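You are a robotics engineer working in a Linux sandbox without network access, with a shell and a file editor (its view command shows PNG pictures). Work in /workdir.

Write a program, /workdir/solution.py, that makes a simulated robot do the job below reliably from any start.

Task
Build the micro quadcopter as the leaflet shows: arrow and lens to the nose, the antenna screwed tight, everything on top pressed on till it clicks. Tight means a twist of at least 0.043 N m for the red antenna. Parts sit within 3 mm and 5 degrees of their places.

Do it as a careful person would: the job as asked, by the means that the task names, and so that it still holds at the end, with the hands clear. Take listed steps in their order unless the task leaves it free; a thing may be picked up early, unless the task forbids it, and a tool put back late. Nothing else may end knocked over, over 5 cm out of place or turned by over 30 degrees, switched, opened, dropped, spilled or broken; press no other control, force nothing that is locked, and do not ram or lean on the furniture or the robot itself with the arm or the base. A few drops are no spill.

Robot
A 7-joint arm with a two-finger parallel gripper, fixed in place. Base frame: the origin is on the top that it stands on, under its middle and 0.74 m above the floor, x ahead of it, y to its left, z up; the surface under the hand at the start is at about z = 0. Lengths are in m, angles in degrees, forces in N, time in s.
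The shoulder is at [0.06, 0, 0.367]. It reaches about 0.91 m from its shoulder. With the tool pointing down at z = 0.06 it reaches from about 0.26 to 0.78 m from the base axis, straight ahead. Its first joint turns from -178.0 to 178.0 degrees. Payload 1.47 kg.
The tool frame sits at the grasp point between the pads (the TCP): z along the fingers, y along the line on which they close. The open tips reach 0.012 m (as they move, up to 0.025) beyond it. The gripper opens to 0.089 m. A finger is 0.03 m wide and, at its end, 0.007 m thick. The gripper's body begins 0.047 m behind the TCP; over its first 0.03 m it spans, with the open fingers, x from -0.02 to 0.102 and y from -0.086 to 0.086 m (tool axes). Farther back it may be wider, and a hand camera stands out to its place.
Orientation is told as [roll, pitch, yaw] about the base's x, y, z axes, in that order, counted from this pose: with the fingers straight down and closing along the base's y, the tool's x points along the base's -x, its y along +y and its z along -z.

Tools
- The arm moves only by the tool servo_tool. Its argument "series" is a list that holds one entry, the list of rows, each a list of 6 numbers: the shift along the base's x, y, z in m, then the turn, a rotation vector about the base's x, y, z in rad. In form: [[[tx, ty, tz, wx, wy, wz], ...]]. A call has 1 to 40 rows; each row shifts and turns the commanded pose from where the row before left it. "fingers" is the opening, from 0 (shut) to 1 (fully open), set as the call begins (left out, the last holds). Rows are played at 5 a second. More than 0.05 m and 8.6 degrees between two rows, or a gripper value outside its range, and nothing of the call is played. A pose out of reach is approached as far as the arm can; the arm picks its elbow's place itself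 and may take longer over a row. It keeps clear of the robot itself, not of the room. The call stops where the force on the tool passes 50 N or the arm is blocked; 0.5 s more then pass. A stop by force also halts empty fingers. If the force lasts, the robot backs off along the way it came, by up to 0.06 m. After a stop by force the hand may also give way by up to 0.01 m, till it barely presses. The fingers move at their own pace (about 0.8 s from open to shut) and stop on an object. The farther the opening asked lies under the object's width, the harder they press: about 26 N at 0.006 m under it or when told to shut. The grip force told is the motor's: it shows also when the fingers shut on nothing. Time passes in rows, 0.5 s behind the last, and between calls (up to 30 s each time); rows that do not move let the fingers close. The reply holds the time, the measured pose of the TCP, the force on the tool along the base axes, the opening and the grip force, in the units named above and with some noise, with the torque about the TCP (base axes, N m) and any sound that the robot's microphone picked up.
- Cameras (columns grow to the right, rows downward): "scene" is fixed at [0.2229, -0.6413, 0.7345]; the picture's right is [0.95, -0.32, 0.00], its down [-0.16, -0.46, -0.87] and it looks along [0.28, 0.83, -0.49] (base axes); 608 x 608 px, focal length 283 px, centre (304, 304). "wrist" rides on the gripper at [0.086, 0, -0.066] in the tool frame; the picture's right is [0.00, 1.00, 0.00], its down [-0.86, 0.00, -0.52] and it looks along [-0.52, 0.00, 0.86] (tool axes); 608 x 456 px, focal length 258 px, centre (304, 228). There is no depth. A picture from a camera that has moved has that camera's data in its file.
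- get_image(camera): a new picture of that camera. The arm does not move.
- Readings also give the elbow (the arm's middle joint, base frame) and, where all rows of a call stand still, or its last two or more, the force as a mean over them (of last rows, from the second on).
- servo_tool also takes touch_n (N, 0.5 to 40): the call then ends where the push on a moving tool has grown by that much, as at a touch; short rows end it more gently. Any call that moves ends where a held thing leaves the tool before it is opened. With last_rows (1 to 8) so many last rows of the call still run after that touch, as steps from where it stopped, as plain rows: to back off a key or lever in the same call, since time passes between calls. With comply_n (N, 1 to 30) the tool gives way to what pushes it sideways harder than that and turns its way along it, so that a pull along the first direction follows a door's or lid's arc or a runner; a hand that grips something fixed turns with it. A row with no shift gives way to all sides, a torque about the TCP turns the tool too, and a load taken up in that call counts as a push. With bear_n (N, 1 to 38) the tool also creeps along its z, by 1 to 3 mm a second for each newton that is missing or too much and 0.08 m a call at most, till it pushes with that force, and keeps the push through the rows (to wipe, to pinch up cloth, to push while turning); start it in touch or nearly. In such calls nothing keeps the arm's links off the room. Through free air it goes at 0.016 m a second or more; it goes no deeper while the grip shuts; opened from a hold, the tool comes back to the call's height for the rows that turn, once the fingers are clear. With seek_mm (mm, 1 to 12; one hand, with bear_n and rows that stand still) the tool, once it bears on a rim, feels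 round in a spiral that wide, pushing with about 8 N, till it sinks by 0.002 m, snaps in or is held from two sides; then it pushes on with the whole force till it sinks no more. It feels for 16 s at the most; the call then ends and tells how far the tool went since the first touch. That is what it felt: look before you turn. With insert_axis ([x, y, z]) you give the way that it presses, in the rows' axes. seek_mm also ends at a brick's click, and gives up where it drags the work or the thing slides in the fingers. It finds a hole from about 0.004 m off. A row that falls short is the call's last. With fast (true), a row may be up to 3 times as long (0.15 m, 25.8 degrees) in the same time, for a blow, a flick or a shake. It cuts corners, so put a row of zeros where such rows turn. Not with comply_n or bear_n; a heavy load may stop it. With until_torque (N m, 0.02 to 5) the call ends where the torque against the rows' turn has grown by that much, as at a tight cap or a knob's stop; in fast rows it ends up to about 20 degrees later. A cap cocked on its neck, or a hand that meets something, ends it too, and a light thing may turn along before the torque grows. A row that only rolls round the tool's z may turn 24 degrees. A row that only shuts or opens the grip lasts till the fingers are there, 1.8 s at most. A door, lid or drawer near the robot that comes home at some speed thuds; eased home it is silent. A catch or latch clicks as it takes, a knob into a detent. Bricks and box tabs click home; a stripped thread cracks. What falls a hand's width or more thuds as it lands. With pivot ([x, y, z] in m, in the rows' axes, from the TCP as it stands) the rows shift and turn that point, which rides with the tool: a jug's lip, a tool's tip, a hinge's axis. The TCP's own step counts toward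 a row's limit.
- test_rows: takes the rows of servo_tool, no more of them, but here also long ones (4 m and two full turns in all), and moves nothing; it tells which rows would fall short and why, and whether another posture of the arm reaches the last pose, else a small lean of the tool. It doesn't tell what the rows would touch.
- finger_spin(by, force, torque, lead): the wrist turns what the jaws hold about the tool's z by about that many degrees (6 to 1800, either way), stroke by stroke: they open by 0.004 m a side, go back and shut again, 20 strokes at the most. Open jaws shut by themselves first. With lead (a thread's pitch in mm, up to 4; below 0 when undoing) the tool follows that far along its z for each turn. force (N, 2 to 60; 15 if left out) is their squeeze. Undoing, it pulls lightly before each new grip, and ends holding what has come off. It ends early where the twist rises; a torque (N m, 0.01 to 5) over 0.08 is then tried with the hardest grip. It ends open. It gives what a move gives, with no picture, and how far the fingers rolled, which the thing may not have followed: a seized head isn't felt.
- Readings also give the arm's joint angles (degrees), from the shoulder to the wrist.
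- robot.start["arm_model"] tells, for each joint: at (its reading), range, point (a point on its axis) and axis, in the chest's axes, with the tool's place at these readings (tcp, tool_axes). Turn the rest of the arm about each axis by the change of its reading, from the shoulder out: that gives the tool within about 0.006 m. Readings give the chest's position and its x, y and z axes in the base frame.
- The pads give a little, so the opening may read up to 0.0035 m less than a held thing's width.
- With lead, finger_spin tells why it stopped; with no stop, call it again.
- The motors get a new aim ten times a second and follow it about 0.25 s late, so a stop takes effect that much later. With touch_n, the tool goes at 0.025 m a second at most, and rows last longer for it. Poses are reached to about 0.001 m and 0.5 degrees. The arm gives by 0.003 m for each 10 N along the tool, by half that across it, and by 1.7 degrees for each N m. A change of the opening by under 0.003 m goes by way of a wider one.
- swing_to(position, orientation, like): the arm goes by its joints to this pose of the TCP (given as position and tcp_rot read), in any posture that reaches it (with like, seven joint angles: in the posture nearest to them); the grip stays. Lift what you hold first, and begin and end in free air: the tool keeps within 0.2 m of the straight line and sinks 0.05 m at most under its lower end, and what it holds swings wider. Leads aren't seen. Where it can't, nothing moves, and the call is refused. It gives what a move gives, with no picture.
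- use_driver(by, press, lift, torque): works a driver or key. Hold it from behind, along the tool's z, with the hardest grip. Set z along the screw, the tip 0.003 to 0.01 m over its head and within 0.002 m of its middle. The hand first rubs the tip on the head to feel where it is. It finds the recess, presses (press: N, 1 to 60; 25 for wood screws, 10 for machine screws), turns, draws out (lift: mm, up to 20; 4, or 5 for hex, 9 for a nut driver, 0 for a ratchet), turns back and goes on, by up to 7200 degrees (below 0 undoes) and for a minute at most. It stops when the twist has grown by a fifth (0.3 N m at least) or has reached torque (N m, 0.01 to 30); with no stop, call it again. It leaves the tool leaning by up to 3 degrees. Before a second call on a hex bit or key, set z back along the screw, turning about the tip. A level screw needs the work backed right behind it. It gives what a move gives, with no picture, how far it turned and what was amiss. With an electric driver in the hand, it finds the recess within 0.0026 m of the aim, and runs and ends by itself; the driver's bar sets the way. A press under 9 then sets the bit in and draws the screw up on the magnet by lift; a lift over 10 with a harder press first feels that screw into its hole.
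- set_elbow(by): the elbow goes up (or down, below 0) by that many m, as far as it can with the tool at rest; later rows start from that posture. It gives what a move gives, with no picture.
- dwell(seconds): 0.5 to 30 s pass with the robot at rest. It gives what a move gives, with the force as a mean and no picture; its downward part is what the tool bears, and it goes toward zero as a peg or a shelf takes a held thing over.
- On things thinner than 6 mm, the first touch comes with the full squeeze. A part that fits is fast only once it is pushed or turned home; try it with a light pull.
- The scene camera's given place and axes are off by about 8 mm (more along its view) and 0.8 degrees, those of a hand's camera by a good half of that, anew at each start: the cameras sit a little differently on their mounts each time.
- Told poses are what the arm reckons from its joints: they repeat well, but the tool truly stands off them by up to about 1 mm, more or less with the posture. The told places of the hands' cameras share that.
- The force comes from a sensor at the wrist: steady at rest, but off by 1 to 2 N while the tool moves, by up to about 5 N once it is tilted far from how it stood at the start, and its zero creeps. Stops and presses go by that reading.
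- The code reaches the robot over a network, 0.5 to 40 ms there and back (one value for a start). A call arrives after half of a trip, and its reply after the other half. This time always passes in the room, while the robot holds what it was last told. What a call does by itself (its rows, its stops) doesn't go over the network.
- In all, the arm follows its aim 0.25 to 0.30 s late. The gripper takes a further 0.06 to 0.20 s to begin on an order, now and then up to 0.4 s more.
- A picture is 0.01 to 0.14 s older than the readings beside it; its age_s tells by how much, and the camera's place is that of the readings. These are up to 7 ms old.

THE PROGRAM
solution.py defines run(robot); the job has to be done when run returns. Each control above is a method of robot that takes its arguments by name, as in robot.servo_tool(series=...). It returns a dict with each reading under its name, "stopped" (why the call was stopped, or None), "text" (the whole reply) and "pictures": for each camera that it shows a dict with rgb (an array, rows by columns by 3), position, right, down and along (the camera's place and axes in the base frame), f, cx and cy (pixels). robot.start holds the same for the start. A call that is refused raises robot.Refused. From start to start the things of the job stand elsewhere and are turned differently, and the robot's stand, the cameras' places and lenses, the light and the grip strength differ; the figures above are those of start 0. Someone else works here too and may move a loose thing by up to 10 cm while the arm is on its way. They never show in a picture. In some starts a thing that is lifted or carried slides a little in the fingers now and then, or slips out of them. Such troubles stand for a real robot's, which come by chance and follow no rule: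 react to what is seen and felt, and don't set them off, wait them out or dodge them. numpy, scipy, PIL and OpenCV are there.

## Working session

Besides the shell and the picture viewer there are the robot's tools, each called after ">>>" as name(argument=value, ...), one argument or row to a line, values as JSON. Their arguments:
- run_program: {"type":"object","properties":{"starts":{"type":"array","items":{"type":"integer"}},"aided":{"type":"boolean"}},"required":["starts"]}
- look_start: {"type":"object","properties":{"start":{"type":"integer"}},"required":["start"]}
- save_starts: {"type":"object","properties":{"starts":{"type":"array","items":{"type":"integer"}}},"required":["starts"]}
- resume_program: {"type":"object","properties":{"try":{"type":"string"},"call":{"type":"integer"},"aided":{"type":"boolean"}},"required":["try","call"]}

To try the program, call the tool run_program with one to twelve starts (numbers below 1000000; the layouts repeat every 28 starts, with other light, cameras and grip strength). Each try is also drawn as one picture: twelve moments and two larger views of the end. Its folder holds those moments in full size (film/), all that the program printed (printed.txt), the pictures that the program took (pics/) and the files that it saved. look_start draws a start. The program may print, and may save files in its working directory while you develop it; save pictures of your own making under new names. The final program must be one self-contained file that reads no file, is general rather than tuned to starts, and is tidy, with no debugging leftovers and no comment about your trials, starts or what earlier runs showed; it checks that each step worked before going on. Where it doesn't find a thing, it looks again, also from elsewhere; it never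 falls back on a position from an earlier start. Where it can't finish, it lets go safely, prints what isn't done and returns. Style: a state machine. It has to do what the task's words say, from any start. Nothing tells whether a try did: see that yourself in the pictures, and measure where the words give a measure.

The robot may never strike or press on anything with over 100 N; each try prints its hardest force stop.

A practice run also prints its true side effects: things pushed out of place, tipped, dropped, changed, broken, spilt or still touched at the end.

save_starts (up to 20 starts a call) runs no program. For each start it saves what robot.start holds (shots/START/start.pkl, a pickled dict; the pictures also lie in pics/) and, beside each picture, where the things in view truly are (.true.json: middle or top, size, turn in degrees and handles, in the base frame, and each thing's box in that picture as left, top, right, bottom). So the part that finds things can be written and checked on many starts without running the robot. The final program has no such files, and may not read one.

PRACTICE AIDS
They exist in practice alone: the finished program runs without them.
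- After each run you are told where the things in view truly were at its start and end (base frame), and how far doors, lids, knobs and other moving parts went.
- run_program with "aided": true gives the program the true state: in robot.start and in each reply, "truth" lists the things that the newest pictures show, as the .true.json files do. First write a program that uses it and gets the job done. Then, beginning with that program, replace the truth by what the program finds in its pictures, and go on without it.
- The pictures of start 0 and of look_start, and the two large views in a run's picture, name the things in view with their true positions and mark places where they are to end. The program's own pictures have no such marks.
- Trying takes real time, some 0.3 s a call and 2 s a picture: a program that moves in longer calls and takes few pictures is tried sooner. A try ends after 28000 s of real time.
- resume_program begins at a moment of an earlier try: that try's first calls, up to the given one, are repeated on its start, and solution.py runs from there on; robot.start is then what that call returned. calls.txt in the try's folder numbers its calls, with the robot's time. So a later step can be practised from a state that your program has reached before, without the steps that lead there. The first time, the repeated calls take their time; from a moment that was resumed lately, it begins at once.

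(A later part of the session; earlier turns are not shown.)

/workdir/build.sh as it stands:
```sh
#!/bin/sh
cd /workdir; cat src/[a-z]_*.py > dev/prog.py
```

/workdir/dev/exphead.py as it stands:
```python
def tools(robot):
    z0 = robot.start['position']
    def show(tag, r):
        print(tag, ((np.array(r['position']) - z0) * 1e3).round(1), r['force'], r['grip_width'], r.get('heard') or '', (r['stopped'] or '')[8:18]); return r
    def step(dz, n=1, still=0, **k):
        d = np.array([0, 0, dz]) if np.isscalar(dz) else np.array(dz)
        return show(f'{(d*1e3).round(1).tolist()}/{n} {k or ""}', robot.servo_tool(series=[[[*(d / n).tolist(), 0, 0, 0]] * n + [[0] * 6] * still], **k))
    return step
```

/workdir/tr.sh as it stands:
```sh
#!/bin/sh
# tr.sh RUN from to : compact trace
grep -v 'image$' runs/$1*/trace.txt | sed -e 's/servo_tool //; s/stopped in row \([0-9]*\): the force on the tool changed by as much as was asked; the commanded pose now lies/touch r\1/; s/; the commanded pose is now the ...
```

```bash
cd /workdir && cat src/c_vision.py; cat dev/trace.py dev/lg.py dev/resume.py dev/ed.py; cat runs/016_start6/printed.txt; ./tr.sh 015_start6 112 130 260
```

```text
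# -------------------------------------------------------------------------------------------- hand

FULL_OPENING = 0.0889
FINGERS_DOWN = pose(np.diag([-1., 1, -1]))


def fingertip(opening):
    """How far the fingertips reach beyond the TCP."""
    return np.sqrt(.055 ** 2 - (opening / 2 - .009) ** 2) - .03004


def finger_solids(opening):
    pad, tip = opening / MM / 2, fingertip(opening) / MM
    sections = [(15, pad, pad + 7, tip), (15, pad, pad + 12, tip - 38), (17, pad + 2, pad + 35, tip - 56),
                (19, 12, 72, -100)]
    slices = [box(-x, x, inner, outer, z - .1, z) for x, inner, outer, z in sections]
    return [solid for pair in zip(slices, slices[1:]) for solid in mirrored(np.vstack(pair), Y)]


@lru_cache(maxsize=None)
def hand_model(opening_mm):
    """The hand as a shape in the tool's frame, and points along its edges."""
    camera = prism([(39, -60), (96, -60), (111, -80), (111, -128), (39, -128)], -51, 51)[:, [0, 2, 1]]
    knuckle = box(-21, 21, 45, 79 + opening_mm / 8, -100, min(opening_mm / 2 - 80, -45))
    shape = Shape(painted('black', *finger_solids(opening_mm * MM), *mirrored(knuckle, Y), camera,
                          box(-43, 43, -64, 64, -170, -72)))
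    place, *_, solid = shape.edges
    return shape, np.vstack([shape.corners, place[solid < 2][::2], place[solid >= 2][::12]])


def hand(opening):
    return hand_model(round(opening / MM))


# ------------------------------------------------------------------------------------------ vision

class View:
    """One wrist picture, with its colours evened out. Its camera stands at tool @ mount."""

    def __init__(self, picture, tool, opening, mount, gains=1):
        self.tool, self.opening, self.mount = tool, opening, mount
        self.focal, self.centre = picture['f'], np.array([picture['cx'], picture['cy']])
        rgb = picture['rgb'] * np.float32(gains)
        self.rgb = rgb * np.float32(125 / np.median(rgb[:len(rgb) * 2 // 3:4, ::4].max(-1)))

    @property
    def camera(self):
        return self.tool @ self.mount

    def pixels(self, local):
        return self.centre + self.focal * local[..., :2] / np.maximum(local[..., 2:], .01)

    def project(self, points):
        return self.pixels(transform(inverse(self.camera), points))

    def rays(self, pixels):
        local = np.concatenate([(pixels - self.centre) / self.focal, np.ones_like(pixels[..., :1])], -1)
        return unit(local @ self.camera[:3, :3].T)

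    def sample(self, pixels, image=None, method=cv2.INTER_LINEAR):
        image = self.rgb if image is None else image
        at = (pixels - .5).astype(np.float32).reshape(-1, pixels.shape[-2], 2)
        values = [cv2.remap(image, at[k:k + 30000], None, method) for k in range(0, len(at), 30000)]
        return np.concatenate(values).reshape(pixels.shape[:-1] + image.shape[2:])

    @cached_property
    def free(self):
        """1 where the picture shows the room, 0 where it may show the hand."""
        mask = np.zeros(self.rgb.shape[:2], np.uint8)
        mask[3:int(self.centre[1] + .62 * self.focal), 3:-3] = 1
        for solid in finger_solids(self.opening):
            corners = self.pixels(transform(inverse(self.mount), solid * MM))
            cv2.fillConvexPoly(mask, cv2.convexHull(corners.astype(np.int32)), 0)
        return cv2.erode(mask, np.ones((5, 5))).astype(np.float32)

    def shows(self, points):
        return self.sample(self.project(points), self.free) > .5


@dataclass
class Sight:
    """A view as seen from the frame in which a pose is sought, with the bodies that may hide it."""
    view: View
    in_hand: bool = False
    hiding: list = field(default_factory=list)

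    @property
    def camera(self):
        return self.view.mount if self.in_hand else self.view.camera

    def features(self, shape, poses, exact):
        """The outline and the patches of the shape at each pose, and the poses from the camera."""
        local = inverse(self.camera) @ poses
        eyes = origin(inverse(local))
        if not exact:
            return *shape.sketch(eyes), local
        count = 500 if shape.radius > .05 else 220
        return shape.outline(eyes[0], count)[None], shape.patches(eyes[0], 150)[None], local

    def seen(self, points, exact):
        """Which of these points (camera frame) nothing known stands in front of."""
        pixels = self.view.pixels(points)
        if self.in_hand:
            return (abs(pixels - self.view.centre) < self.view.centre - 4).all(-1)
        seen = self.view.sample(pixels, self.view.free) > .5
        for shape, at in self.hiding if exact else []:
            camera = inverse(at) @ self.camera
            rays = points[0] @ camera[:3, :3].T
            near = norm(np.cross(unit(rays), shape.middle - origin(camera)), axis=1) < shape.radius
            if near.any():
                seen[0, near] &= shape.cast(origin(camera), rays[near])[1] > .995
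        return seen

    def match(self, outline, local, reach, exact):
        """Looks across each model edge for the picture's edge, up to reach pixels either way.

        Returns the points in the camera frame, the gradient of their pixel offsets, the offsets
        found, the strength of each edge (0 to 1) and which points are in sight.
        """
        view = self.view
        points = transform(local, outline[..., :3])
        across = unit((outline[..., 3:6] @ np.swapaxes(local[:, :3, :3], 1, 2))[..., :2])
        step = max(reach / 6, .5 if exact else .75)
        gap = max(1, round(1.5 / step))
        half = int(np.ceil(reach / step))
        offsets = np.arange(-half - gap, half + gap + 1) * step
        lines = view.pixels(points)[..., None, :] + offsets[:, None] * across[..., None, :]
        if exact:
            along = across[..., None, ::-1] * (1, -1)
            rgb = sum(view.sample(lines + k * along, method=cv2.INTER_CUBIC) for k in (-1, 0, 1)) / 3
        else:
            rgb = view.sample(lines)
        inside = outline[..., 6:7].astype(int)
        own = likeness(rgb, inside)
        before, after = own[..., :-2 * gap], own[..., 2 * gap:]
        alike = outline[..., 7:8] == inside
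        colour = np.where(alike, .8 * np.minimum(before, after), before * (1 - .7 * after))
        colour = np.where(inside == COLOURS.index('white'), .3 + .7 * np.maximum(colour, .6 * before), colour)
        span = max(1, round(.9 / step))
        change = np.roll(rgb, -span, -2) - np.roll(rgb, span, -2)
        change = np.sqrt(np.einsum('...i,...i', change, change))[..., gap:-gap]
        offsets = offsets[gap:-gap]
        strength = colour * change / (change + 14) * 1.25
        best = (strength * np.exp(-.5 * (offsets / reach) ** 2)).argmax(-1)[..., None]
        for _ in range(2 if exact else 0):
            best = np.clip(best, 1, 2 * half - 1)
            best = best - 1 + np.take_along_axis(change, best + [-1, 0, 1], -1).argmax(-1)[..., None]
        best = np.clip(best, 1, 2 * half - 1)
        a, b, c = np.moveaxis(np.take_along_axis(change, best + [-1, 0, 1], -1), -1, 0)
        found = offsets[best[..., 0]] + step * np.clip((c - a) / np.maximum(4 * b - 2 * a - 2 * c, 1e-3), -1, 1)
        slant = -(across * points[..., :2]).sum(-1, keepdims=True) / points[..., 2:]
        gradient = np.concatenate([across, slant], -1) * view.focal / points[..., 2:]
        strength = np.minimum(np.take_along_axis(strength, best, -1)[..., 0], 1)
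        return points, gradient, found, strength, self.seen(points, exact)


LOOSE = (.02, .02, .02, 1, 1, 1)
FLAT = (.02, .02, 1e-5, 1e-4, 1e-4, 1)
IN_HAND = (.003, .001, .004, .03, .5, .3)


def robust_step(jacobian, offsets, weights, reach, drift, sigma):
    """The step that best explains the edge offsets, given the drift so far from a prior guess."""
    stiffness, step = 1 / np.square(sigma), np.zeros_like(drift)
    for spread in (reach, reach / 2, reach / 4):
        residual = offsets - np.einsum('nki,ni->nk', jacobian, step)
        weighted = np.swapaxes(jacobian * (weights / (1 + (residual / spread) ** 2))[..., None], 1, 2)
        step = np.linalg.solve(weighted @ jacobian + np.diag(stiffness),
                               weighted @ offsets[..., None] - (stiffness * drift)[..., None])[..., 0]
    return step


def pose_jacobian(camera, points, gradient, pivots):
    gradient = gradient @ camera[:3, :3].T
    return np.concatenate([gradient, np.cross(transform(camera, points) - pivots[:, None], gradient)], -1)


def refine(shape, sights, poses, reaches, sigma=LOOSE, exact=False):
    """Draws each of the poses toward the edges in the pictures; an exact fit takes a single pose."""
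    start = poses = poses @ shift(shape.middle)
    for reach in reaches:
        rows = []
        for sight in sights:
            outline, _, local = sight.features(shape, poses @ shift(-shape.middle), exact)
            points, gradient, found, strength, seen = sight.match(outline, local, reach, exact)
            weights = strength * seen * 150 / max(outline.shape[1], 1) / reach
            rows.append((pose_jacobian(sight.camera, points, gradient, origin(poses)), found, weights))
        rows = [np.concatenate(column, 1) for column in zip(*rows)]
        poses = advance(poses, robust_step(*rows, reach, difference(start, poses), sigma))
    return poses @ shift(-shape.middle)


def agreement(shape, sights, poses, exact=False):
    """How well the pictures bear out each pose, from 0 to 1."""
    total, weight = 0, 1e-6
    for sight in sights:
        outline, patches, local = sight.features(shape, poses, exact)
        _, _, found, strength, seen = sight.match(outline, local, 2, exact)
        edges = (strength * np.exp(-.5 * (found / (.8 if exact else 1.1)) ** 2) * seen).sum(1)
        points = transform(local, patches[..., :3])
        shown = sight.seen(points, exact)
        colours = likeness(sight.view.sample(sight.view.pixels(points)), patches[..., 3].astype(int))
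        share = seen.mean(1)
        total += share * (.6 * edges / (seen.sum(1) + 1) + .4 * (colours * shown).sum(1) / (shown.sum(1) + 1))
        weight += share
    return total / np.maximum(weight, .5)


def polish(shape, sights, start, sigma=LOOSE, reaches=(2.5, 1.5, 1.5)):
    fitted = refine(shape, sights, start[None], reaches, sigma, exact=True)
    return fitted[0], agreement(shape, sights, fitted, exact=True)[0]


def calibrate(shape, sights, start):
    """Fits the camera's mount together with the pose of a body that lies flat; returns both."""
    mount = told = sights[0].view.mount
    body = start
    for reach in (8, 6, 4, 3, 2, 1.5, 1.5):
        rows = []
        for sight in sights:
            outline, _, local = sight.features(shape, body[None], True)
            points, gradient, found, strength, seen = sight.match(outline, local, reach, True)
            of_body = pose_jacobian(sight.camera, points, gradient, origin(body)[None])
            of_mount = -pose_jacobian(mount, points, gradient, origin(mount)[None])
            rows.append((np.concatenate([of_body, of_mount], -1), found, strength * seen / reach))
        rows = [np.concatenate(column, 1) for column in zip(*rows)]
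        drift = np.r_[difference(start, body), difference(told, mount)][None]
        step = robust_step(*rows, reach, drift, FLAT + (.005,) * 3 + (.01,) * 3)[0]
        body, mount = advance(body, step[:6]), advance(mount, step[6:])
        for sight in sights:
            sight.view.mount = mount
    return body, mount


# ---- development trace
import pickle, time, traceback
RESUME = None
MOST_TRIES = 7
class _Proxy:
    def __init__(s, robot, out, n=0):
        s._r, s._out, s.n, s.start, s.Refused, s.clock = robot, out, n, robot.start, robot.Refused, 0
    def __getattr__(s, name):
        f = getattr(s._r, name)
        def call(**kw):
            s.n += 1
            try:
                r = f(**kw)
            except s._r.Refused as e:
                s._out(f'  #{s.n} {name} REFUSED {e}'); raise
            s.clock = r.get('clock', s.clock)
            if name == 'test_rows':
                if r.get('would fall short'): s._out(f"  #{s.n} test_rows {str(r.get('would fall short'))[:200]}")
            elif name == 'get_image':
                s._out(f'  #{s.n} image')
            else:
                rows = len(kw['series'][0]) if 'series' in kw else ''
                opts = {k: (round(v, 3) if isinstance(v, float) else v) for k, v in kw.items() if k not in ('series', 'position', 'orientation', 'like')}
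                s._out(f"  #{s.n} t={s.clock} {name} {rows} {opts} p={r['position']} rot={r['tcp_rot']} F={r['force']} w={r['grip_width']} g={r['finger_force']}"
                       + (f" STOP {r['stopped']}" if r.get('stopped') else '') + (f" HEARD {r['heard']}" if r.get('heard') else ''))
            return r
        return call
def _fmt(p):
    return f"({p[0,3]*1e3:.1f},{p[1,3]*1e3:.1f},{p[2,3]*1e3:.1f}) tilt {angle_between(p[:3,2],Z):.1f} yaw {np.degrees(np.arctan2(p[1,0],p[0,0])):.1f}"
def _snap(b):
    r = b.room; it = lambda i: (i.kind.name, i.pose.copy(), i.score, i.near, i.trouble)
    return dict(mount=b.arm.mount, told=b.arm.told_mount, gains=b.arm.gains, tool=b.arm.tool, opening=b.arm.opening, hold=b.hold, failed=list(b.failed), tries=b.tries, surveys=b.surveys,
                plan=b.plan and dict(b.plan.__dict__), clicked=b.clicked,
                room=r and dict(frame=r.frame, jig=r.jig, leaflet=r.leaflet, built=len(r.built), loose=[it(i) for i in r.loose], dismissed=[it(i) for i in r.dismissed]),
                item=r.loose.index(b.item) if r and b.item in r.loose else None)
def _restore(b, s):
    kinds = {st.kind.name: st.kind for st in b.steps}; it = lambda t: Item(kinds[t[0]], *t[1:])
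    b.arm.mount, b.arm.told_mount, b.arm.gains = s['mount'], s['told'], s['gains']
    b.hold, b.failed, b.tries, b.surveys, b.clicked = s['hold'], s['failed'], s['tries'], s['surveys'], s['clicked']
    b.plan = s['plan'] and Grip(**s['plan'])
    if s['room']:
        q = s['room']; b.room = r = Room(q['frame']); r.jig, r.leaflet, r.built = q['jig'], q['leaflet'], b.steps[:q['built']]
        r.loose, r.dismissed = [it(t) for t in q['loose']], [it(t) for t in q['dismissed']]
        b.item = None if s['item'] is None else r.loose[s['item']]
def run(robot):
    tf, lf = open('trace.txt', 'w'), open('log.pkl', 'wb')
    def out(s): tf.write(s + '\n'); tf.flush()
    def log(*a): pickle.dump(a, lf); lf.flush()
    px = _Proxy(robot, out, RESUME[1] if RESUME else 0)
    if RESUME:
        px.start = {**RESUME[3], **{k: v for k, v in robot.start.items() if k not in ('pictures', 'arm_model')}}
        px.start['pictures'] = RESUME[3]['pictures']
    start0 = RESUME[3] if RESUME else {k: ({c: {a: b for a, b in p.items() if a != 'rgb'} for c, p in v.items()} if k == 'pictures' else v) for k, v in robot.start.items()}
    log('start', start0)
    if RESUME:
        now, px.start = px.start, start0
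    b = Builder(px)
    if RESUME:
        b.arm.reading = now; b.arm.aim = b.arm.tool; _restore(b, RESUME[2])
    def wrap(cls, name, before=None, after=None):
        f = getattr(cls, name)
        def g(*a, **k):
            t = time.process_time()
            if before: before(*a, **k)
            try:
                r = f(*a, **k)
            except Setback as e:
                out(f'  !! {name}: {e}'); raise
            if after: after(r, time.process_time() - t, *a, **k)
            return r
        setattr(cls, name, g)
    for st in State:
        n = st.name.lower()
        def before(s, n=n):
            out(f"== {n} #{px.n} t={px.clock} tries={s.tries} built={len(s.room.built) if s.room else 0} " + (f'{s.item.kind.name} {_fmt(s.item.pose)} score {s.item.score:.2f}' if s.item else ''))
            log('state', n, px.n, _snap(s))
        wrap(Builder, n, before)
    wrap(Arm, 'look', after=lambda v, t, s: log('view', px.n, v.tool, v.opening, v.mount, s.gains, v.focal, v.centre))
    wrap(Builder, 'discover', after=lambda r, t, s, v: out(f'  discover {t:.1f}s frame {_fmt(s.room.frame)}\n' + '\n'.join(f'     {i.kind.name} {_fmt(i.pose)} {i.score:.2f}' for i in s.room.loose)))
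    wrap(Builder, 'measure_hold', after=lambda r, t, s, v: (out(f'  hold moved {r[0]*1e3:.2f} turned {r[1]:.1f} score {agreement(s.item.kind.shape,[Sight(v,in_hand=True)],s.hold[None],True)[0]:.2f} part {_fmt(s.arm.tool@s.hold)}'), log('hold', px.n, s.item.kind.name, s.hold)))
    wrap(Builder, 'measure_frame', after=lambda r, t, s, v: out(f'  frame {_fmt(s.room.frame)}'))
    wrap(Planner, 'grip_for', after=lambda r, t, s, *a: out(f'  grip_for {t:.1f}s ' + (f'direct={r.direct} w={r.width*1e3:.1f} open={r.opening*1e3:.1f} lean={lean(s.handled.pose@r.tool):.0f} slant={lean(r.tool):.0f} heading={heading(s.handled.pose@r.tool):.0f} at={(origin(r.tool)*1e3).round(1)}' if r else 'None')))
    wrap(Room, 'confirm', after=lambda r, t, s, item, *a: out(f'  confirm {r} {_fmt(item.pose)}'))
    def seat_fit(r, t, s, item, views, clicked):
        sights = [Sight(view, hiding=s.bodies(but=item)) for view in views]
        fitted, score = polish(item.kind.shape, sights, item.pose, (.0005, .0005, .003, .02, .02, .05), (4, 3, 2, 1.5))
        out(f'  on_seat {r} clicked={clicked} score {score:.2f} off {_fmt(inverse(item.pose)@fitted)}')
    wrap(Room, 'on_seat', after=seat_fit)
    try:
        if RESUME:
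            first = State[RESUME[0].upper()]
            state = first
            while state is not State.FINISH and b.tries <= MOST_TRIES:
                try:
                    state = getattr(b, state.name.lower())()
                except (Setback, b.robot.Refused) as trouble:
                    print(f'{state.name}: {trouble}')
                    state = b.recover(trouble)
                if len(RESUME) > 4 and len(b.room.built) >= RESUME[4]: break
            b.finish()
        else:
            b.run()
    except Exception:
        out(traceback.format_exc()); raise
    finally:
        print(f'clock {px.clock} calls {px.n} cpu {time.process_time():.0f} rss {__import__("resource").getrusage(0).ru_maxrss//1024}')
import sys,time,pickle,glob,re; sys.path.insert(0,'/workdir/dev')
import importlib, prog
from prog import *
from mont import montage
from off import overlay, text
from PIL import Image
exec(open('/workdir/dev/trace.py').read())
np.set_printoptions(precision=2,suppress=True,linewidth=160)
class Fake:
    Refused=type('Refused',(Exception,),{})
    def __init__(s,start): s.start=start
    def test_rows(s,**k): return {}
class Log:
    def __init__(s,name):
        s.dir=sorted(glob.glob(f'/workdir/runs/{name}'))[0]; s.e=[]
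        with open(s.dir+'/log.pkl','rb') as f:
            while True:
                try: s.e.append(pickle.load(f))
                except EOFError: break
        s.start=s.e[0][1]
        s.v={e[1]:e for e in s.e if e[0]=='view'}
        s.states=[e for e in s.e if e[0]=='state']
        fs=sorted(glob.glob(s.dir+'/pics/*_wrist.png'),key=lambda f:int(f.split('/')[-1].split('_')[0]))
        s.files=dict(zip(list(s.v)[::-1],fs[::-1]))
    def rgb(s,n): return np.array(Image.open(s.files[n]).convert('RGB'))
    def view(s,n,mount=None):
        _,n,tool,op,m,gains,f,c=s.v[n]
        return View(dict(f=f,cx=c[0],cy=c[1],rgb=s.rgb(n)),tool,op,m if mount is None else mount,gains)
    def views(s,a,b,mount=None): return [s.view(n,mount) for n in s.v if a<=n<=b]
    def state(s,n,name=None):
        return [e for e in s.states if e[2]<=n and (name is None or e[1]==name)][-1]
    def builder(s,n,name=None):
        e=s.state(n,name); b=Builder(Fake(s.start)); _restore(b,e[3]); T=e[3]['tool']
        b.arm.reading=dict(s.start,position=origin(T),tcp_rot=Rotation.from_matrix((T@FINGERS_DOWN)[:3,:3]).as_euler('xyz',degrees=True),grip_width=e[3]['opening'])
        return b
fmt=_fmt
# python dev/resume.py RUNGLOB:N[:until] ... [+extra.py]  -> solution.py that resumes whichever snapshot matches the start pose
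import sys,base64,os; os.system('/workdir/build.sh'); sys.path.insert(0,'/workdir/dev')
from lg import *
R=[]; extra=''
for a in sys.argv[1:]:
    if a[0]=='+': extra=open(a[1:]).read(); continue
    name,n,*until=a.split(':'); L=Log(name); e=L.state(int(n))
    R.append((e[1],e[2],e[3],L.start,*map(int,until))); print('resume',L.dir,'call',e[2],e[1])
s=open('/workdir/dev/prog.py').read()+open('/workdir/dev/trace.py').read()
s+=f'''
import base64
_ALL = pickle.loads(base64.b64decode({base64.b64encode(pickle.dumps(R))!r}))
_run = run
def run(robot):
    global RESUME
    if 'position' not in robot.start: robot.start = robot.dwell(seconds=.5)
    RESUME = min(_ALL, key=lambda r: norm(origin(r[2]['tool']) - robot.start['position']))
    _run(robot)
'''+extra
open('/workdir/solution.py','w').write(s)
def sub(f,a,b):
    f='/workdir/src/'+f if '/' not in f else f
    s=open(f).read(); assert s.count(a)==1,(f,a,s.count(a)); open(f,'w').write(s.replace(a,b))
def between(f,a,b,new):
    f='/workdir/src/'+f
    s=open(f).read(); i=s.index(a); j=s.index(b,i+1) if b else len(s); open(f,'w').write(s[:i]+new+s[j:])
[0.0, 0.0, -16.0]/11 {'touch_n': 10} [ 0.7  0.2 -7. ] [-0.3, -0.3, 0.5] 0.0168 snap, pop in row 9: 
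 tool's z of: [270.0, -160.0]
chest position: [0.0001, 0.0001, 0.3671]
chest axes: [[1.0, 0.0, 0.0], [0.0, 1.0, 0.0], [0.0, 0.0, 1.0]]
heard: snap, pop
stopped in row 9: the force on the tool changed by as much as was asked; the commanded pose now lies on the row's line, as far along as the tool got
[0.0, 0.0, -12.0]/12 {'touch_n': 25} [ 1.2  0.2 -7.3] [-1.1, -0.8, 0.9] 0.0168  in row 12:
[0.0, 0.0, 9.0]/4  [0.6 0.2 1.3] [-0.1, -0.3, -0.7] 0.0168  
[0.0, 0.0, -5.0]/4 {'touch_n': 3} [ 0.7  0.1 -3.2] [-0.2, 0.2, -0.9] 0.0168  
[0.0, 0.0, -12.0]/12 {'touch_n': 12} [ 0.9  0.3 -7.4] [-0.5, -0.8, 1.1] 0.0168  in row 10:
[0.0, 0.0, 14.0]/4  [ 0.6 -0.2  6.6] [0.1, 0.1, -0.7] 0.0168  
[0.0, 0.0, -10.0]/4 {'touch_n': 3} [ 0.6  0.2 -3.2] [-0.2, 0.2, -1.1] 0.0168  
[0.0, 0.0, -12.0]/12 {'touch_n': 12} [ 0.8  0.5 -7.2] [-0.4, -0.5, 0.5] 0.0168  in row 10:
[0.0, 0.0, 25.0]/4  [ 0.7  0.4 17. ] [0.1, 0.0, -0.5] 0.0168  
[0.0, 0.0, -21.0]/4 {'touch_n': 3} [ 0.8 -0.1 -3.5] [0.1, -0.4, -0.3] 0.0168  
[0.0, 0.0, -12.0]/12 {'touch_n': 12} [ 0.8  0.1 -7.5] [-0.4, -0.5, 0.7] 0.0168  in row 11:
  #114 t=176.6 9 {touch_n: 4} p=[0.5195,0.141,0.0508] rot=[0.0,0.2,134.4] F=[-0.2,0.2,0.4] w=0.0324 g=0.0
  #115 t=177.8 1 {fingers: 0.0} p=[0.5192,0.1407,0.0501] rot=[0.0,0.2,134.4] F=[-0.3,0.1,0.2] w=0.0168 g=24.2
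  #116 t=179.3 5 p=[0.5189,0.1406,0.0908] rot=[0.1,0.2,134.4] F=[0.1,0.3,-0.3] w=0.0168 g=23.7
  hold moved 0.32 turned 0.8 score 0.61 part (518.5,140.6,58.7) tilt 0.6 yaw -135.2
== seat #117 t=179.3 tries=0 built=3 battery (518.6,140.3,18.0) tilt 0.0 yaw -135.8 score 0.70
  #119 t=184.3 21 p=[0.4764,0.2808,0.1066] rot=[-0.3,-0.6,-90.8] F=[0.0,0.2,-0.6] w=0.0168 g=23.5
  hold moved 0.30 turned 0.8 score 0.66 part (476.2,280.2,74.5) tilt 0.7 yaw -1.1
  frame (475.8,279.3,26.0) tilt 0.0 yaw -0.1
  #121 t=185.6 3 {touch_n: 3} p=[0.4757,0.28,0.0961] rot=[0.1,-0.2,-89.5] F=[0.2,-0.1,-0.4] w=0.0168 g=24.3
  #122 t=188.1 11 {touch_n: 10} p=[0.476,0.2799,0.0888] rot=[0.0,-0.1,-89.6] F=[-0.3,-0.3,0.2] w=0.0168 g=24.2 STOP touch r10 on the rows line,as far along as the tool got HEARD snap,pop
  #123 t=189.3 3 p=[0.4761,0.2796,0.0946] rot=[-0.4,0.0,-90.1] F=[-0.1,-0.2,-0.6] w=0.0168 g=23.6
  #125 t=191.2 10 {touch_n: 10} p=[0.4761,0.28,0.0888] rot=[-0.4,-0.1,-90.1] F=[0.1,-0.4,0.5] w=0.0168 g=24.1 STOP touch r7 on the rows line,as far along as the tool got
  #126 t=192.2 1 {fingers: 0.265} p=[0.4759,0.28,0.0887] rot=[0.1,0.0,-90.1] F=[-0.2,-0.1,-0.1] w=0.0231 g=0.1
  #127 t=193.5 4 p=[0.4758,0.2799,0.1285] rot=[0.2,0.0,-90.1] F=[0.8,0.0,-0.3] w=0.0231 g=0.0
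== check #127 t=193.5 tries=0 built=3 battery (475.9,279.7,56.7) tilt 0.3 yaw -0.4 score 0.70
  on_seat True clicked=True score 0.76 off (-0.2,0.2,0.1) tilt 0.2 yaw -0.4
== choose #128 t=193.5 tries=0 built=4 
== inspect #128 t=193.5 tries=0 built=4 antenna (397.5,166.7,18.0) tilt 0.0 yaw 166.1 score 0.77
  #130 t=195.8 8 {fingers: 1.0} p=[0.3968,0.1694,0.1271] rot=[0.4,0.3,-119.8] F=[0.2,-0.3,0.3] w=0.0888 g=0.1
```

```bash
cd /workdir && cat > dev/e.py <<'EOF'
def run(robot):
    step = tools(robot)
    r = step(-.004, 3, touch_n=2)
    for k in range(8):
        r = step(-.0005, 1, 2)
        if r.get('heard') or r['force'][2] > 1.5: break
    robot.get_image(camera='wrist')
    step(0, 1, fingers=.27)
    step(.02, 3)
    robot.get_image(camera='wrist')
    step(0, 1, fingers=0)
    r = step(-.015, 10, touch_n=10)
    step(.03, 3)
    robot.get_image(camera='wrist')
EOF
./build.sh; cat dev/prog.py dev/exphead.py dev/e.py > solution.py
```

```text
(no output)
```

>>> resume_program(
  try="015_start6",
  call=121,
)

```text
start 6: the program ran to its end; ended at 202 s after 16 calls; force stops 0; side effects: none; picture: runs/017_start6/film.png
truly, at the start (base frame, m): green flight controller middle [0.62, 0.108, 0.007], turned -58.0 degrees; blue camera middle [0.607, 0.177, 0.028], turned 46.0 degrees; yellow cover middle [0.756, 0.108, 0.013], turned -141.0 degrees; slim purple battery middle [0.518, 0.141, 0.028], turned -135.0 degrees; red antenna middle [0.397, 0.167, 0.048], turned -134.0 degrees; white duct middle [0.235, 0.205, 0.029], turned 0.0 degrees; white duct middle [0.593, 0.367, 0.029], turned 155.0 degrees; white duct middle [0.345, 0.086, 0.011], turned -43.0 degrees; white duct middle [0.314, 0.347, 0.029], turned 28.0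 degrees; orange propeller middle [0.428, 0.083, 0.007], turned 132.0 degrees; orange propeller middle [0.826, 0.296, 0.007], turned 90.0 degrees; green propeller middle [0.687, 0.191, 0.025], turned 159.0 degrees; green propeller middle [0.462, 0.368, 0.025], turned -166.0 degrees; carbon frame middle [0.475, 0.28, 0.042], turned 0.0 degrees; blue jig board middle [0.475, 0.28, 0.017], turned 0.0 degrees; quadcopter leaflet middle [0.49, 0.538, 0.133], turned -1.0 degrees
truly, at the end (base frame, m): green flight controller middle [0.476, 0.28, 0.044], turned 0.0 degrees; blue camera middle [0.475, 0.229, 0.047], turned -1.0 degrees; yellow cover middle [0.475, 0.28, 0.05], turned 0.0 degrees; slim purple battery middle [0.475, 0.28, 0.066], turned 0.0 degrees; red antenna middle [0.397, 0.167, 0.048], turned -134.0 degrees; white duct middle [0.235, 0.205, 0.029], turned 0.0 degrees; white duct middle [0.593, 0.367, 0.029], turned 155.0 degrees; white duct middle [0.345, 0.086, 0.011], turned -43.0 degrees; white duct middle [0.314, 0.347, 0.029], turned 28.0 degrees; orange propeller middle [0.428, 0.083, 0.007], turned 132.0 degrees; orange propeller middle [0.826, 0.296, 0.007], turned 90.0 degrees; green propeller middle [0.687, 0.191, 0.025], turned 159.0 degrees; green propeller middle [0.462, 0.368, 0.025], turned -166.0 degrees; carbon frame middle [0.475, 0.28, 0.042], turned 0.0 degrees; blue jig board middle [0.475, 0.28, 0.017], turned 0.0 degrees; quadcopter leaflet middle [0.49, 0.538, 0.133], turned -1.0 degrees
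[0.0, 0.0, -4.0]/3 {'touch_n': 2} [ 0.4  0.1 -3.6] [-0.1, 0.1, -0.5] 0.0168  
[0.0, 0.0, -0.5]/1  [ 0.5  0.1 -3.5] [-0.7, 0.0, -0.8] 0.0168  
[0.0, 0.0, -0.5]/1  [ 0.2  0.1 -4.6] [0.0, -0.5, -1.0] 0.0168  
[0.0, 0.0, -0.5]/1  [ 0.2  0.1 -4.6] [0.1, -0.4, -0.6] 0.0168  
[0.0, 0.0, -0.5]/1  [ 0.4  0.1 -5.8] [0.0, -0.4, -0.2] 0.0168  
[0.0, 0.0, -0.5]/1  [ 0.4  0.  -5.8] [0.0, -0.1, -0.3] 0.0168  
[0.0, 0.0, -0.5]/1  [ 0.4  0.  -5.8] [-0.2, -0.1, -0.2] 0.0168  
[0.0, 0.0, -0.5]/1  [ 0.5  0.1 -6.1] [-0.1, -0.3, 2.1] 0.0168  
[0.0, 0.0, 0.0]/1 {'fingers': 0.27} [ 0.5  0.  -7.1] [-0.2, 0.1, 0.5] 0.0241  
[0.0, 0.0, 20.0]/3  [ 0.7  0.1 13.3] [-0.1, 0.3, -0.1] 0.0241  
[0.0, 0.0, 0.0]/1 {'fingers': 0} [ 0.8  0.1 13.3] [-0.3, 0.1, -0.3] 0.0  
[0.0, 0.0, -15.0]/10 {'touch_n': 10} [0.8 0.1 4.6] [-0.3, -0.2, 0.1] 0.0 snap, pop in row 10:
[0.0, 0.0, 30.0]/3  [ 0.9 -0.1 34.9] [-0.1, -0.5, 0.0] 0.0
```

```bash
cd /workdir && for s in 1 6 8 10 13 16 21 27; do echo "--- $s"; awk '/^== seat/{p=($0~/cover|battery|flight|camera/)} /^== (choose|inspect)/{p=0} p' runs/015_start$s/trace.txt | grep -E '== seat|touch_n.: (10|22)|on_seat|frame \(|hold' | sed -e 's/servo_tool //; s/stopped in row \([0-9]*\): the force on the tool changed by as much as was asked.*got/touch r\1/; s/, /,/g' | grep -E '== seat|touch_n|on_seat' | cut -c1-170; done
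```

```text
--- 1
== seat #43 t=72.2 tries=0 built=0 flight controller (632.0,304.4,18.0) tilt 0.0 yaw 152.6 score 0.64
  #48 t=83.2 14 {'touch_n': 10} p=[0.4257,0.2803,0.0627] rot=[-0.2,0.7,90.0] F=[0.0,0.0,0.4] w=0.0328 g=26.8 STOP touch r13
  #49 t=85.7 12 {'touch_n': 22} p=[0.4257,0.2803,0.0622] rot=[-0.2,1.0,90.0] F=[0.0,0.1,0.7] w=0.0328 g=27.1 STOP touch r10
  on_seat True clicked=False score 0.61 off (0.6,-0.1,1.3) tilt 0.2 yaw -0.4
== seat #67 t=109.6 tries=0 built=1 camera (371.8,187.6,18.0) tilt 0.0 yaw 93.7 score 0.77
  #72 t=116.6 10 {'touch_n': 10} p=[0.4257,0.2352,0.0731] rot=[-0.1,1.9,88.9] F=[-0.5,1.0,0.2] w=0.0188 g=26.9 STOP touch r6
  #73 t=119.8 12 {'touch_n': 22} p=[0.4252,0.2352,0.0696] rot=[-0.2,1.6,88.9] F=[-0.2,0.0,1.5] w=0.0188 g=27.5 STOP touch r12 HEARD snap
  on_seat True clicked=True score 0.72 off (0.0,-0.2,0.8) tilt 0.2 yaw -0.7
== seat #92 t=147.0 tries=0 built=2 cover (757.8,301.4,-0.0) tilt 0.0 yaw 107.5 score 0.74
  #97 t=156.0 16 {'touch_n': 10} p=[0.4256,0.27,0.0663] rot=[-0.7,10.0,-89.8] F=[0.0,-0.3,0.5] w=0.0383 g=26.8 STOP touch r15 HEARD snap
  on_seat True clicked=True score 0.73 off (-0.4,-0.2,0.5) tilt 0.3 yaw 0.2
== seat #119 t=185.8 tries=0 built=3 battery (615.8,228.8,18.0) tilt 0.0 yaw 62.7 score 0.67
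  #124 t=194.1 11 {'touch_n': 10} p=[0.4254,0.2793,0.09] rot=[0.3,0.2,-89.6] F=[-0.6,-0.5,0.5] w=0.0168 g=26.6 STOP touch r10 HEARD snap
  on_seat True clicked=True score 0.74 off (0.2,-0.2,1.0) tilt 0.3 yaw -0.2
--- 6
== seat #43 t=72.9 tries=0 built=0 flight controller (620.3,106.9,0.0) tilt 0.0 yaw -57.9 score 0.65
  #48 t=80.5 13 {'touch_n': 10} p=[0.4759,0.2736,0.0622] rot=[0.1,0.2,-89.9] F=[-0.4,-0.2,0.5] w=0.0328 g=23.9 STOP touch r12
  #49 t=83.2 13 {'touch_n': 22} p=[0.476,0.2736,0.062] rot=[0.1,0.3,-89.9] F=[-1.0,0.0,1.0] w=0.0328 g=24.2 STOP touch r11
  on_seat True clicked=False score 0.63 off (0.4,0.0,0.8) tilt 0.0 yaw -0.3
== seat #67 t=103.0 tries=0 built=1 camera (603.9,180.0,18.7) tilt 2.2 yaw 46.3 score 0.78
  #72 t=110.1 11 {'touch_n': 10} p=[0.4757,0.2311,0.073] rot=[-1.3,3.7,88.5] F=[-1.2,0.3,2.1] w=0.0192 g=24.6 STOP touch r9
  #73 t=113.1 12 {'touch_n': 22} p=[0.4756,0.2347,0.069] rot=[-1.2,3.4,88.6] F=[-7.7,-0.6,19.9] w=0.0192 g=23.8 HEARD snap
  on_seat True clicked=True score 0.67 off (0.0,-0.0,1.6) tilt 0.1 yaw -1.4
== seat #91 t=139.0 tries=0 built=2 cover (756.2,107.3,0.0) tilt 0.0 yaw 39.5 score 0.70
  #96 t=149.3 16 {'touch_n': 10} p=[0.4758,0.2794,0.067] rot=[0.3,-0.3,-90.2] F=[-0.5,-0.1,0.6] w=0.0384 g=23.6 STOP touch r15 HEARD snap
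  on_seat True clicked=True score 0.75 off (-0.0,-0.0,0.7) tilt 0.3 yaw -0.3
== seat #117 t=179.3 tries=0 built=3 battery (518.6,140.3,18.0) tilt 0.0 yaw -135.8 score 0.70
  #122 t=188.1 11 {'touch_n': 10} p=[0.476,0.2799,0.0888] rot=[0.0,-0.1,-89.6] F=[-0.3,-0.3,0.2] w=0.0168 g=24.2 STOP touch r10 HEARD snap,pop
  #125 t=191.2 10 {'touch_n': 10} p=[0.4761,0.28,0.0888] rot=[-0.4,-0.1,-90.1] F=[0.1,-0.4,0.5] w=0.0168 g=24.1 STOP touch r7
  on_seat True clicked=True score 0.76 off (-0.2,0.2,0.1) tilt 0.2 yaw -0.4
--- 8
== seat #102 t=155.9 tries=4 built=0 flight controller (508.3,32.1,18.0) tilt 0.0 yaw -156.4 score 0.63
  #107 t=165.7 13 {'touch_n': 10} p=[0.45,-0.0556,0.0642] rot=[0.9,9.4,-45.0] F=[-0.1,0.4,1.2] w=0.0327 g=28.1 STOP touch r11
  #108 t=168.1 12 {'touch_n': 22} p=[0.45,-0.0555,0.0642] rot=[0.8,9.1,-45.0] F=[-0.3,0.5,1.4] w=0.0327 g=27.4 STOP touch r9
  on_seat True clicked=False score 0.59 off (-0.1,-0.5,1.1) tilt 0.1 yaw 0.1
== seat #129 t=199.2 tries=0 built=1 camera (398.3,-242.5,0.0) tilt 0.0 yaw -152.8 score 0.61
  #134 t=207.3 10 {'touch_n': 10} p=[0.4288,-0.1018,0.0689] rot=[-0.1,4.3,-135.1] F=[-0.9,0.2,1.2] w=0.0192 g=27.6 STOP touch r8 HEARD snap
  on_seat True clicked=True score 0.77 off (-0.1,0.0,0.0) tilt 0.2 yaw -0.5
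== seat #152 t=228.2 tries=0 built=2 cover (599.7,-126.8,18.0) tilt 0.0 yaw -131.3 score 0.62
  #157 t=236.8 16 {'touch_n': 10} p=[0.4633,-0.0672,0.0677] rot=[-0.2,-0.2,-134.9] F=[-0.7,-0.4,1.0] w=0.0383 g=27.1 STOP touch r14 HEARD snap
  on_seat True clicked=True score 0.67 off (-0.0,0.2,0.8) tilt 0.2 yaw -0.1
== seat #379 t=508.2 tries=7 built=3 battery (558.5,-192.3,18.0) tilt 0.0 yaw 160.4 score 0.64
  #384 t=517.5 11 {'touch_n': 10} p=[0.4638,-0.0661,0.0893] rot=[0.1,0.0,-134.8] F=[-0.7,-0.4,0.5] w=0.0167 g=27.9 STOP touch r9 HEARD snap,pop
  #387 t=520.7 9 {'touch_n': 10} p=[0.4639,-0.0665,0.0894] rot=[0.1,-0.1,-134.9] F=[-0.5,-0.5,0.0] w=0.0167 g=28.5 STOP touch r7
  on_seat True clicked=True score 0.63 off (0.0,0.2,0.8) tilt 0.2 yaw -0.1
--- 10
== seat #43 t=66.3 tries=0 built=0 flight controller (505.2,134.4,11.1) tilt 32.5 yaw 127.2 score 0.63
  #48 t=77.2 13 {'touch_n': 10} p=[0.4751,0.2651,0.0635] rot=[0.9,-0.4,89.6] F=[0.0,-0.1,0.9] w=0.0333 g=27.5 STOP touch r12
  #49 t=79.9 12 {'touch_n': 22} p=[0.4754,0.2651,0.0634] rot=[1.1,-0.6,89.6] F=[-0.1,0.0,1.0] w=0.0333 g=27.5 STOP touch r11
  on_seat True clicked=False score 0.63 off (-0.6,-0.1,0.9) tilt 0.2 yaw 0.0
== seat #67 t=104.0 tries=0 built=1 camera (690.1,224.2,18.0) tilt 0.0 yaw 26.4 score 0.78
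  #72 t=110.4 11 {'touch_n': 10} p=[0.4754,0.2345,0.0697] rot=[0.1,0.4,89.8] F=[-0.2,-0.6,0.6] w=0.0191 g=27.7 STOP touch r9 HEARD snap
  on_seat True clicked=True score 0.73 off (0.7,-0.0,0.9) tilt 0.4 yaw -0.0
== seat #91 t=136.7 tries=0 built=2 cover (678.9,361.1,18.0) tilt 0.0 yaw -128.1 score 0.70
  #96 t=146.5 16 {'touch_n': 10} p=[0.4755,0.2804,0.0683] rot=[-0.5,-0.1,-89.6] F=[-0.3,-0.1,0.5] w=0.0383 g=28.0 STOP touch r15 HEARD snap
  on_seat True clicked=True score 0.73 off (0.4,0.0,0.8) tilt 0.1 yaw 0.2
== seat #170 t=249.7 tries=2 built=3 battery (652.9,199.0,18.0) tilt 0.0 yaw -158.8 score 0.67
  #176 t=260.0 11 {'touch_n': 10} p=[0.4756,0.2803,0.0892] rot=[-0.3,0.1,-89.6] F=[-0.5,-0.1,0.8] w=0.0168 g=27.6 STOP touch r10 HEARD snap,pop
  #179 t=263.4 10 {'touch_n': 10} p=[0.4752,0.2807,0.0893] rot=[-0.3,0.1,-89.6] F=[-0.4,-0.4,0.8] w=0.0168 g=27.6 STOP touch r8
  on_seat True clicked=True score 0.73 off (-0.1,0.2,-0.0) tilt 0.3 yaw 0.2
--- 13
== seat #43 t=78.0 tries=0 built=0 flight controller (607.5,40.9,0.0) tilt 0.0 yaw -69.4 score 0.58
  #48 t=85.8 13 {'touch_n': 10} p=[0.4752,0.2294,0.0628] rot=[0.0,0.9,-89.3] F=[-0.5,-0.9,1.3] w=0.0328 g=27.6 STOP touch r12
  #49 t=88.5 12 {'touch_n': 22} p=[0.4752,0.2295,0.0628] rot=[-0.1,0.9,-89.3] F=[-0.4,-1.0,0.9] w=0.0328 g=28.0 STOP touch r11
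  on_seat True clicked=False score 0.56 off (0.1,-0.0,1.4) tilt 0.3 yaw 0.6
== seat #71 t=117.8 tries=0 built=1 camera (445.9,57.4,0.0) tilt 0.0 yaw -113.2 score 0.56
  #76 t=125.9 10 {'touch_n': 10} p=[0.4751,0.1828,0.0694] rot=[0.2,3.5,-90.1] F=[-0.8,-1.1,1.1] w=0.0187 g=27.5 STOP touch r9 HEARD snap
  on_seat True clicked=True score 0.73 off (0.3,0.1,0.4) tilt 0.2 yaw -0.1
== seat #94 t=145.7 tries=0 built=2 cover (720.0,168.9,18.0) tilt 0.0 yaw -135.6 score 0.63
  #99 t=155.8 16 {'touch_n': 10} p=[0.4749,0.2302,0.0676] rot=[1.8,0.8,-89.6] F=[-0.7,-1.1,0.8] w=0.0387 g=27.7 STOP touch r15 HEARD snap
  on_seat True clicked=True score 0.64 off (0.5,0.1,0.6) tilt 0.4 yaw -0.2
== seat #120 t=183.4 tries=0 built=3 battery (500.3,83.1,13.9) tilt 34.2 yaw -36.5 score 0.55
  #125 t=190.6 11 {'touch_n': 10} p=[0.4761,0.2292,0.0903] rot=[-1.5,0.6,-89.1] F=[-0.5,-0.7,0.1] w=0.0172 g=27.7 STOP touch r9 HEARD snap,pop
  #128 t=193.5 9 {'touch_n': 10} p=[0.4765,0.2297,0.0902] rot=[-1.5,0.7,-89.6] F=[-0.3,-0.6,0.9] w=0.0172 g=28.1 STOP touch r6
  on_seat True clicked=True score 0.62 off (0.4,0.0,0.7) tilt 0.2 yaw -0.1
--- 16
== seat #71 t=105.9 tries=2 built=0 flight controller (522.3,286.7,18.0) tilt 0.0 yaw -136.6 score 0.60
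  #76 t=115.4 14 {'touch_n': 10} p=[0.4047,0.2804,0.0625] rot=[0.0,-0.4,0.1] F=[1.1,-1.0,0.8] w=0.0329 g=20.4 STOP touch r12
  #77 t=118.1 12 {'touch_n': 22} p=[0.4047,0.2806,0.0621] rot=[-0.2,-0.4,-0.1] F=[0.5,-1.9,1.0] w=0.0329 g=19.9 STOP touch r11
  on_seat True clicked=False score 0.61 off (-0.1,0.4,-0.2) tilt 0.4 yaw -0.4
== seat #98 t=149.7 tries=0 built=1 camera (772.4,260.4,0.0) tilt 0.0 yaw 136.8 score 0.63
  #103 t=159.7 11 {'touch_n': 10} p=[0.424,0.2433,0.0688] rot=[-0.3,11.1,88.6] F=[0.2,0.4,0.7] w=0.0192 g=19.7 STOP touch r10 HEARD snap
  on_seat True clicked=True score 0.70 off (-0.1,-0.1,1.5) tilt 0.2 yaw -1.2
== seat #121 t=183.8 tries=0 built=2 cover (594.5,239.8,18.0) tilt 0.0 yaw -126.5 score 0.66
  #126 t=193.7 16 {'touch_n': 10} p=[0.4247,0.2793,0.0676] rot=[-1.8,0.5,-90.0] F=[0.5,0.2,1.0] w=0.0388 g=19.6 STOP touch r15 HEARD snap
  on_seat True clicked=True score 0.70 off (0.1,0.0,0.5) tilt 0.1 yaw -0.0
== seat #148 t=222.1 tries=0 built=3 battery (458.2,162.0,18.0) tilt 0.0 yaw 135.6 score 0.57
  #154 t=229.5 11 {'touch_n': 10} p=[0.4252,0.2803,0.0895] rot=[-0.3,-0.3,-89.2] F=[0.2,-0.4,1.0] w=0.0168 g=19.7 STOP touch r10 HEARD snap,pop
  #157 t=232.7 9 {'touch_n': 10} p=[0.4236,0.2805,0.0893] rot=[0.0,-0.6,-89.7] F=[0.2,-0.1,1.1] w=0.0168 g=19.8 STOP touch r7
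  on_seat True clicked=True score 0.69 off (0.2,-0.2,0.7) tilt 0.5 yaw -0.2
--- 21
== seat #43 t=72.1 tries=0 built=0 flight controller (584.2,214.9,18.0) tilt 0.0 yaw 88.0 score 0.67
  #48 t=81.0 13 {'touch_n': 10} p=[0.4748,0.278,0.0621] rot=[-0.2,0.0,90.4] F=[-0.2,-0.3,0.6] w=0.0333 g=27.9 STOP touch r12
  #49 t=83.8 12 {'touch_n': 22} p=[0.4749,0.2781,0.0618] rot=[0.0,0.2,90.5] F=[-0.4,0.1,1.6] w=0.0333 g=27.7 STOP touch r12
  on_seat True clicked=False score 0.62 off (0.4,-0.3,0.0) tilt 0.1 yaw 0.7
== seat #121 t=181.2 tries=2 built=1 camera (633.2,296.8,18.0) tilt 0.0 yaw -173.0 score 0.80
  #126 t=191.1 10 {'touch_n': 10} p=[0.4746,0.2322,0.0697] rot=[0.3,0.5,89.4] F=[0.6,-0.5,1.1] w=0.0192 g=27.8 STOP touch r8 HEARD snap
  on_seat True clicked=True score 0.74 off (0.3,-0.2,0.6) tilt 0.4 yaw 0.0
== seat #145 t=215.4 tries=0 built=2 cover (626.9,104.0,-0.0) tilt 0.0 yaw -14.4 score 0.74
  #150 t=223.3 16 {'touch_n': 10} p=[0.474,0.2775,0.0678] rot=[0.6,0.5,-90.2] F=[-0.2,0.1,0.7] w=0.0385 g=27.9 STOP touch r15 HEARD snap
  on_seat True clicked=True score 0.76 off (0.3,0.1,0.6) tilt 0.4 yaw -0.0
== seat #168 t=241.3 tries=0 built=3 battery (518.5,375.9,18.0) tilt 0.0 yaw 70.5 score 0.76
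  #173 t=249.7 11 {'touch_n': 10} p=[0.4743,0.2794,0.0895] rot=[0.2,0.0,-90.0] F=[0.0,0.1,0.4] w=0.0168 g=27.3 STOP touch r9 HEARD snap
  on_seat True clicked=True score 0.80 off (-0.2,-0.2,0.7) tilt 0.1 yaw -0.6
--- 27
== seat #52 t=99.5 tries=1 built=0 flight controller (360.0,391.5,18.0) tilt 0.0 yaw 142.9 score 0.65
  #57 t=109.8 13 {'touch_n': 10} p=[0.3751,0.2759,0.0656] rot=[0.1,20.4,90.5] F=[-0.6,-0.2,0.6] w=0.0328 g=27.7 STOP touch r11
  #58 t=112.3 12 {'touch_n': 22} p=[0.3752,0.2762,0.0657] rot=[0.1,20.4,90.5] F=[-1.0,0.0,1.7] w=0.0328 g=27.8 STOP touch r10
  on_seat True clicked=False score 0.69 off (0.2,0.1,1.2) tilt 0.1 yaw 0.2
== seat #79 t=141.7 tries=0 built=1 camera (703.0,210.2,-0.0) tilt 0.0 yaw 59.4 score 0.66
  #84 t=149.3 10 {'touch_n': 10} p=[0.3753,0.2304,0.0709] rot=[-0.2,-5.3,89.9] F=[-0.7,0.3,1.9] w=0.0187 g=27.6 STOP touch r8
  #85 t=151.8 12 {'touch_n': 22} p=[0.3753,0.2304,0.0707] rot=[0.1,-5.7,89.9] F=[-0.4,0.1,2.7] w=0.0187 g=28.0 STOP touch r10
  on_seat False clicked=False score 0.76 off (0.2,-0.1,2.0) tilt 0.5 yaw 0.7
  on_seat True clicked=False score 0.79 off (-0.2,0.1,1.8) tilt 0.6 yaw 0.5
== seat #109 t=182.0 tries=0 built=2 cover (579.6,145.4,16.8) tilt 37.6 yaw -166.1 score 0.77
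  #114 t=193.9 16 {'touch_n': 10} p=[0.3747,0.2768,0.0673] rot=[-0.2,9.8,-90.0] F=[0.1,0.5,-0.1] w=0.0385 g=27.8 STOP touch r15 HEARD snap
  on_seat True clicked=True score 0.74 off (-0.1,0.0,0.5) tilt 0.3 yaw -0.1
== seat #132 t=215.3 tries=0 built=3 battery (543.4,233.4,18.0) tilt 0.0 yaw -21.9 score 0.70
  #137 t=221.7 11 {'touch_n': 10} p=[0.3748,0.2798,0.0899] rot=[-0.1,0.0,-89.1] F=[-0.5,0.0,0.8] w=0.0173 g=27.7 STOP touch r10 HEARD snap
  on_seat True clicked=True score 0.72 off (0.2,0.3,0.4) tilt 0.2 yaw 0.3
```

View /workdir/start0/pics/000_scene.png

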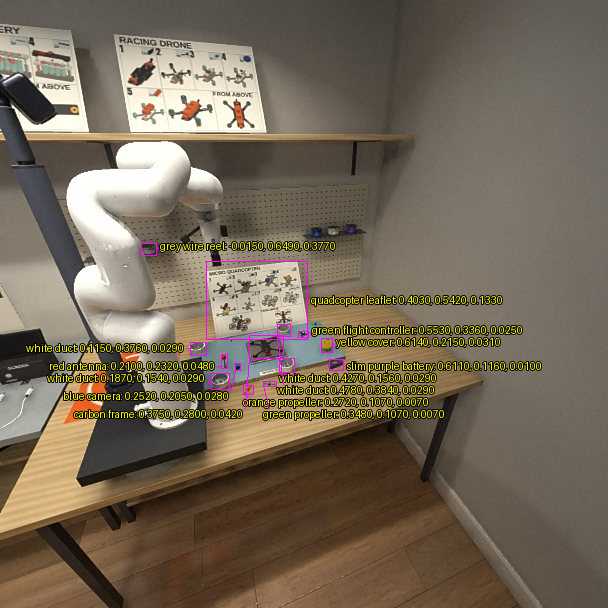

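```bash
cd /workdir && cat > dev/e.py <<'EOF'
def run(robot):
    step = tools(robot)
    r = step(-.005, 3, touch_n=2)
    for k in range(30):
        r = step(-.0003, 1, 2)
        if r['force'][2] > 16: break
EOF
cat dev/prog.py dev/exphead.py dev/e.py > solution.py
```

```text
(no output)
```

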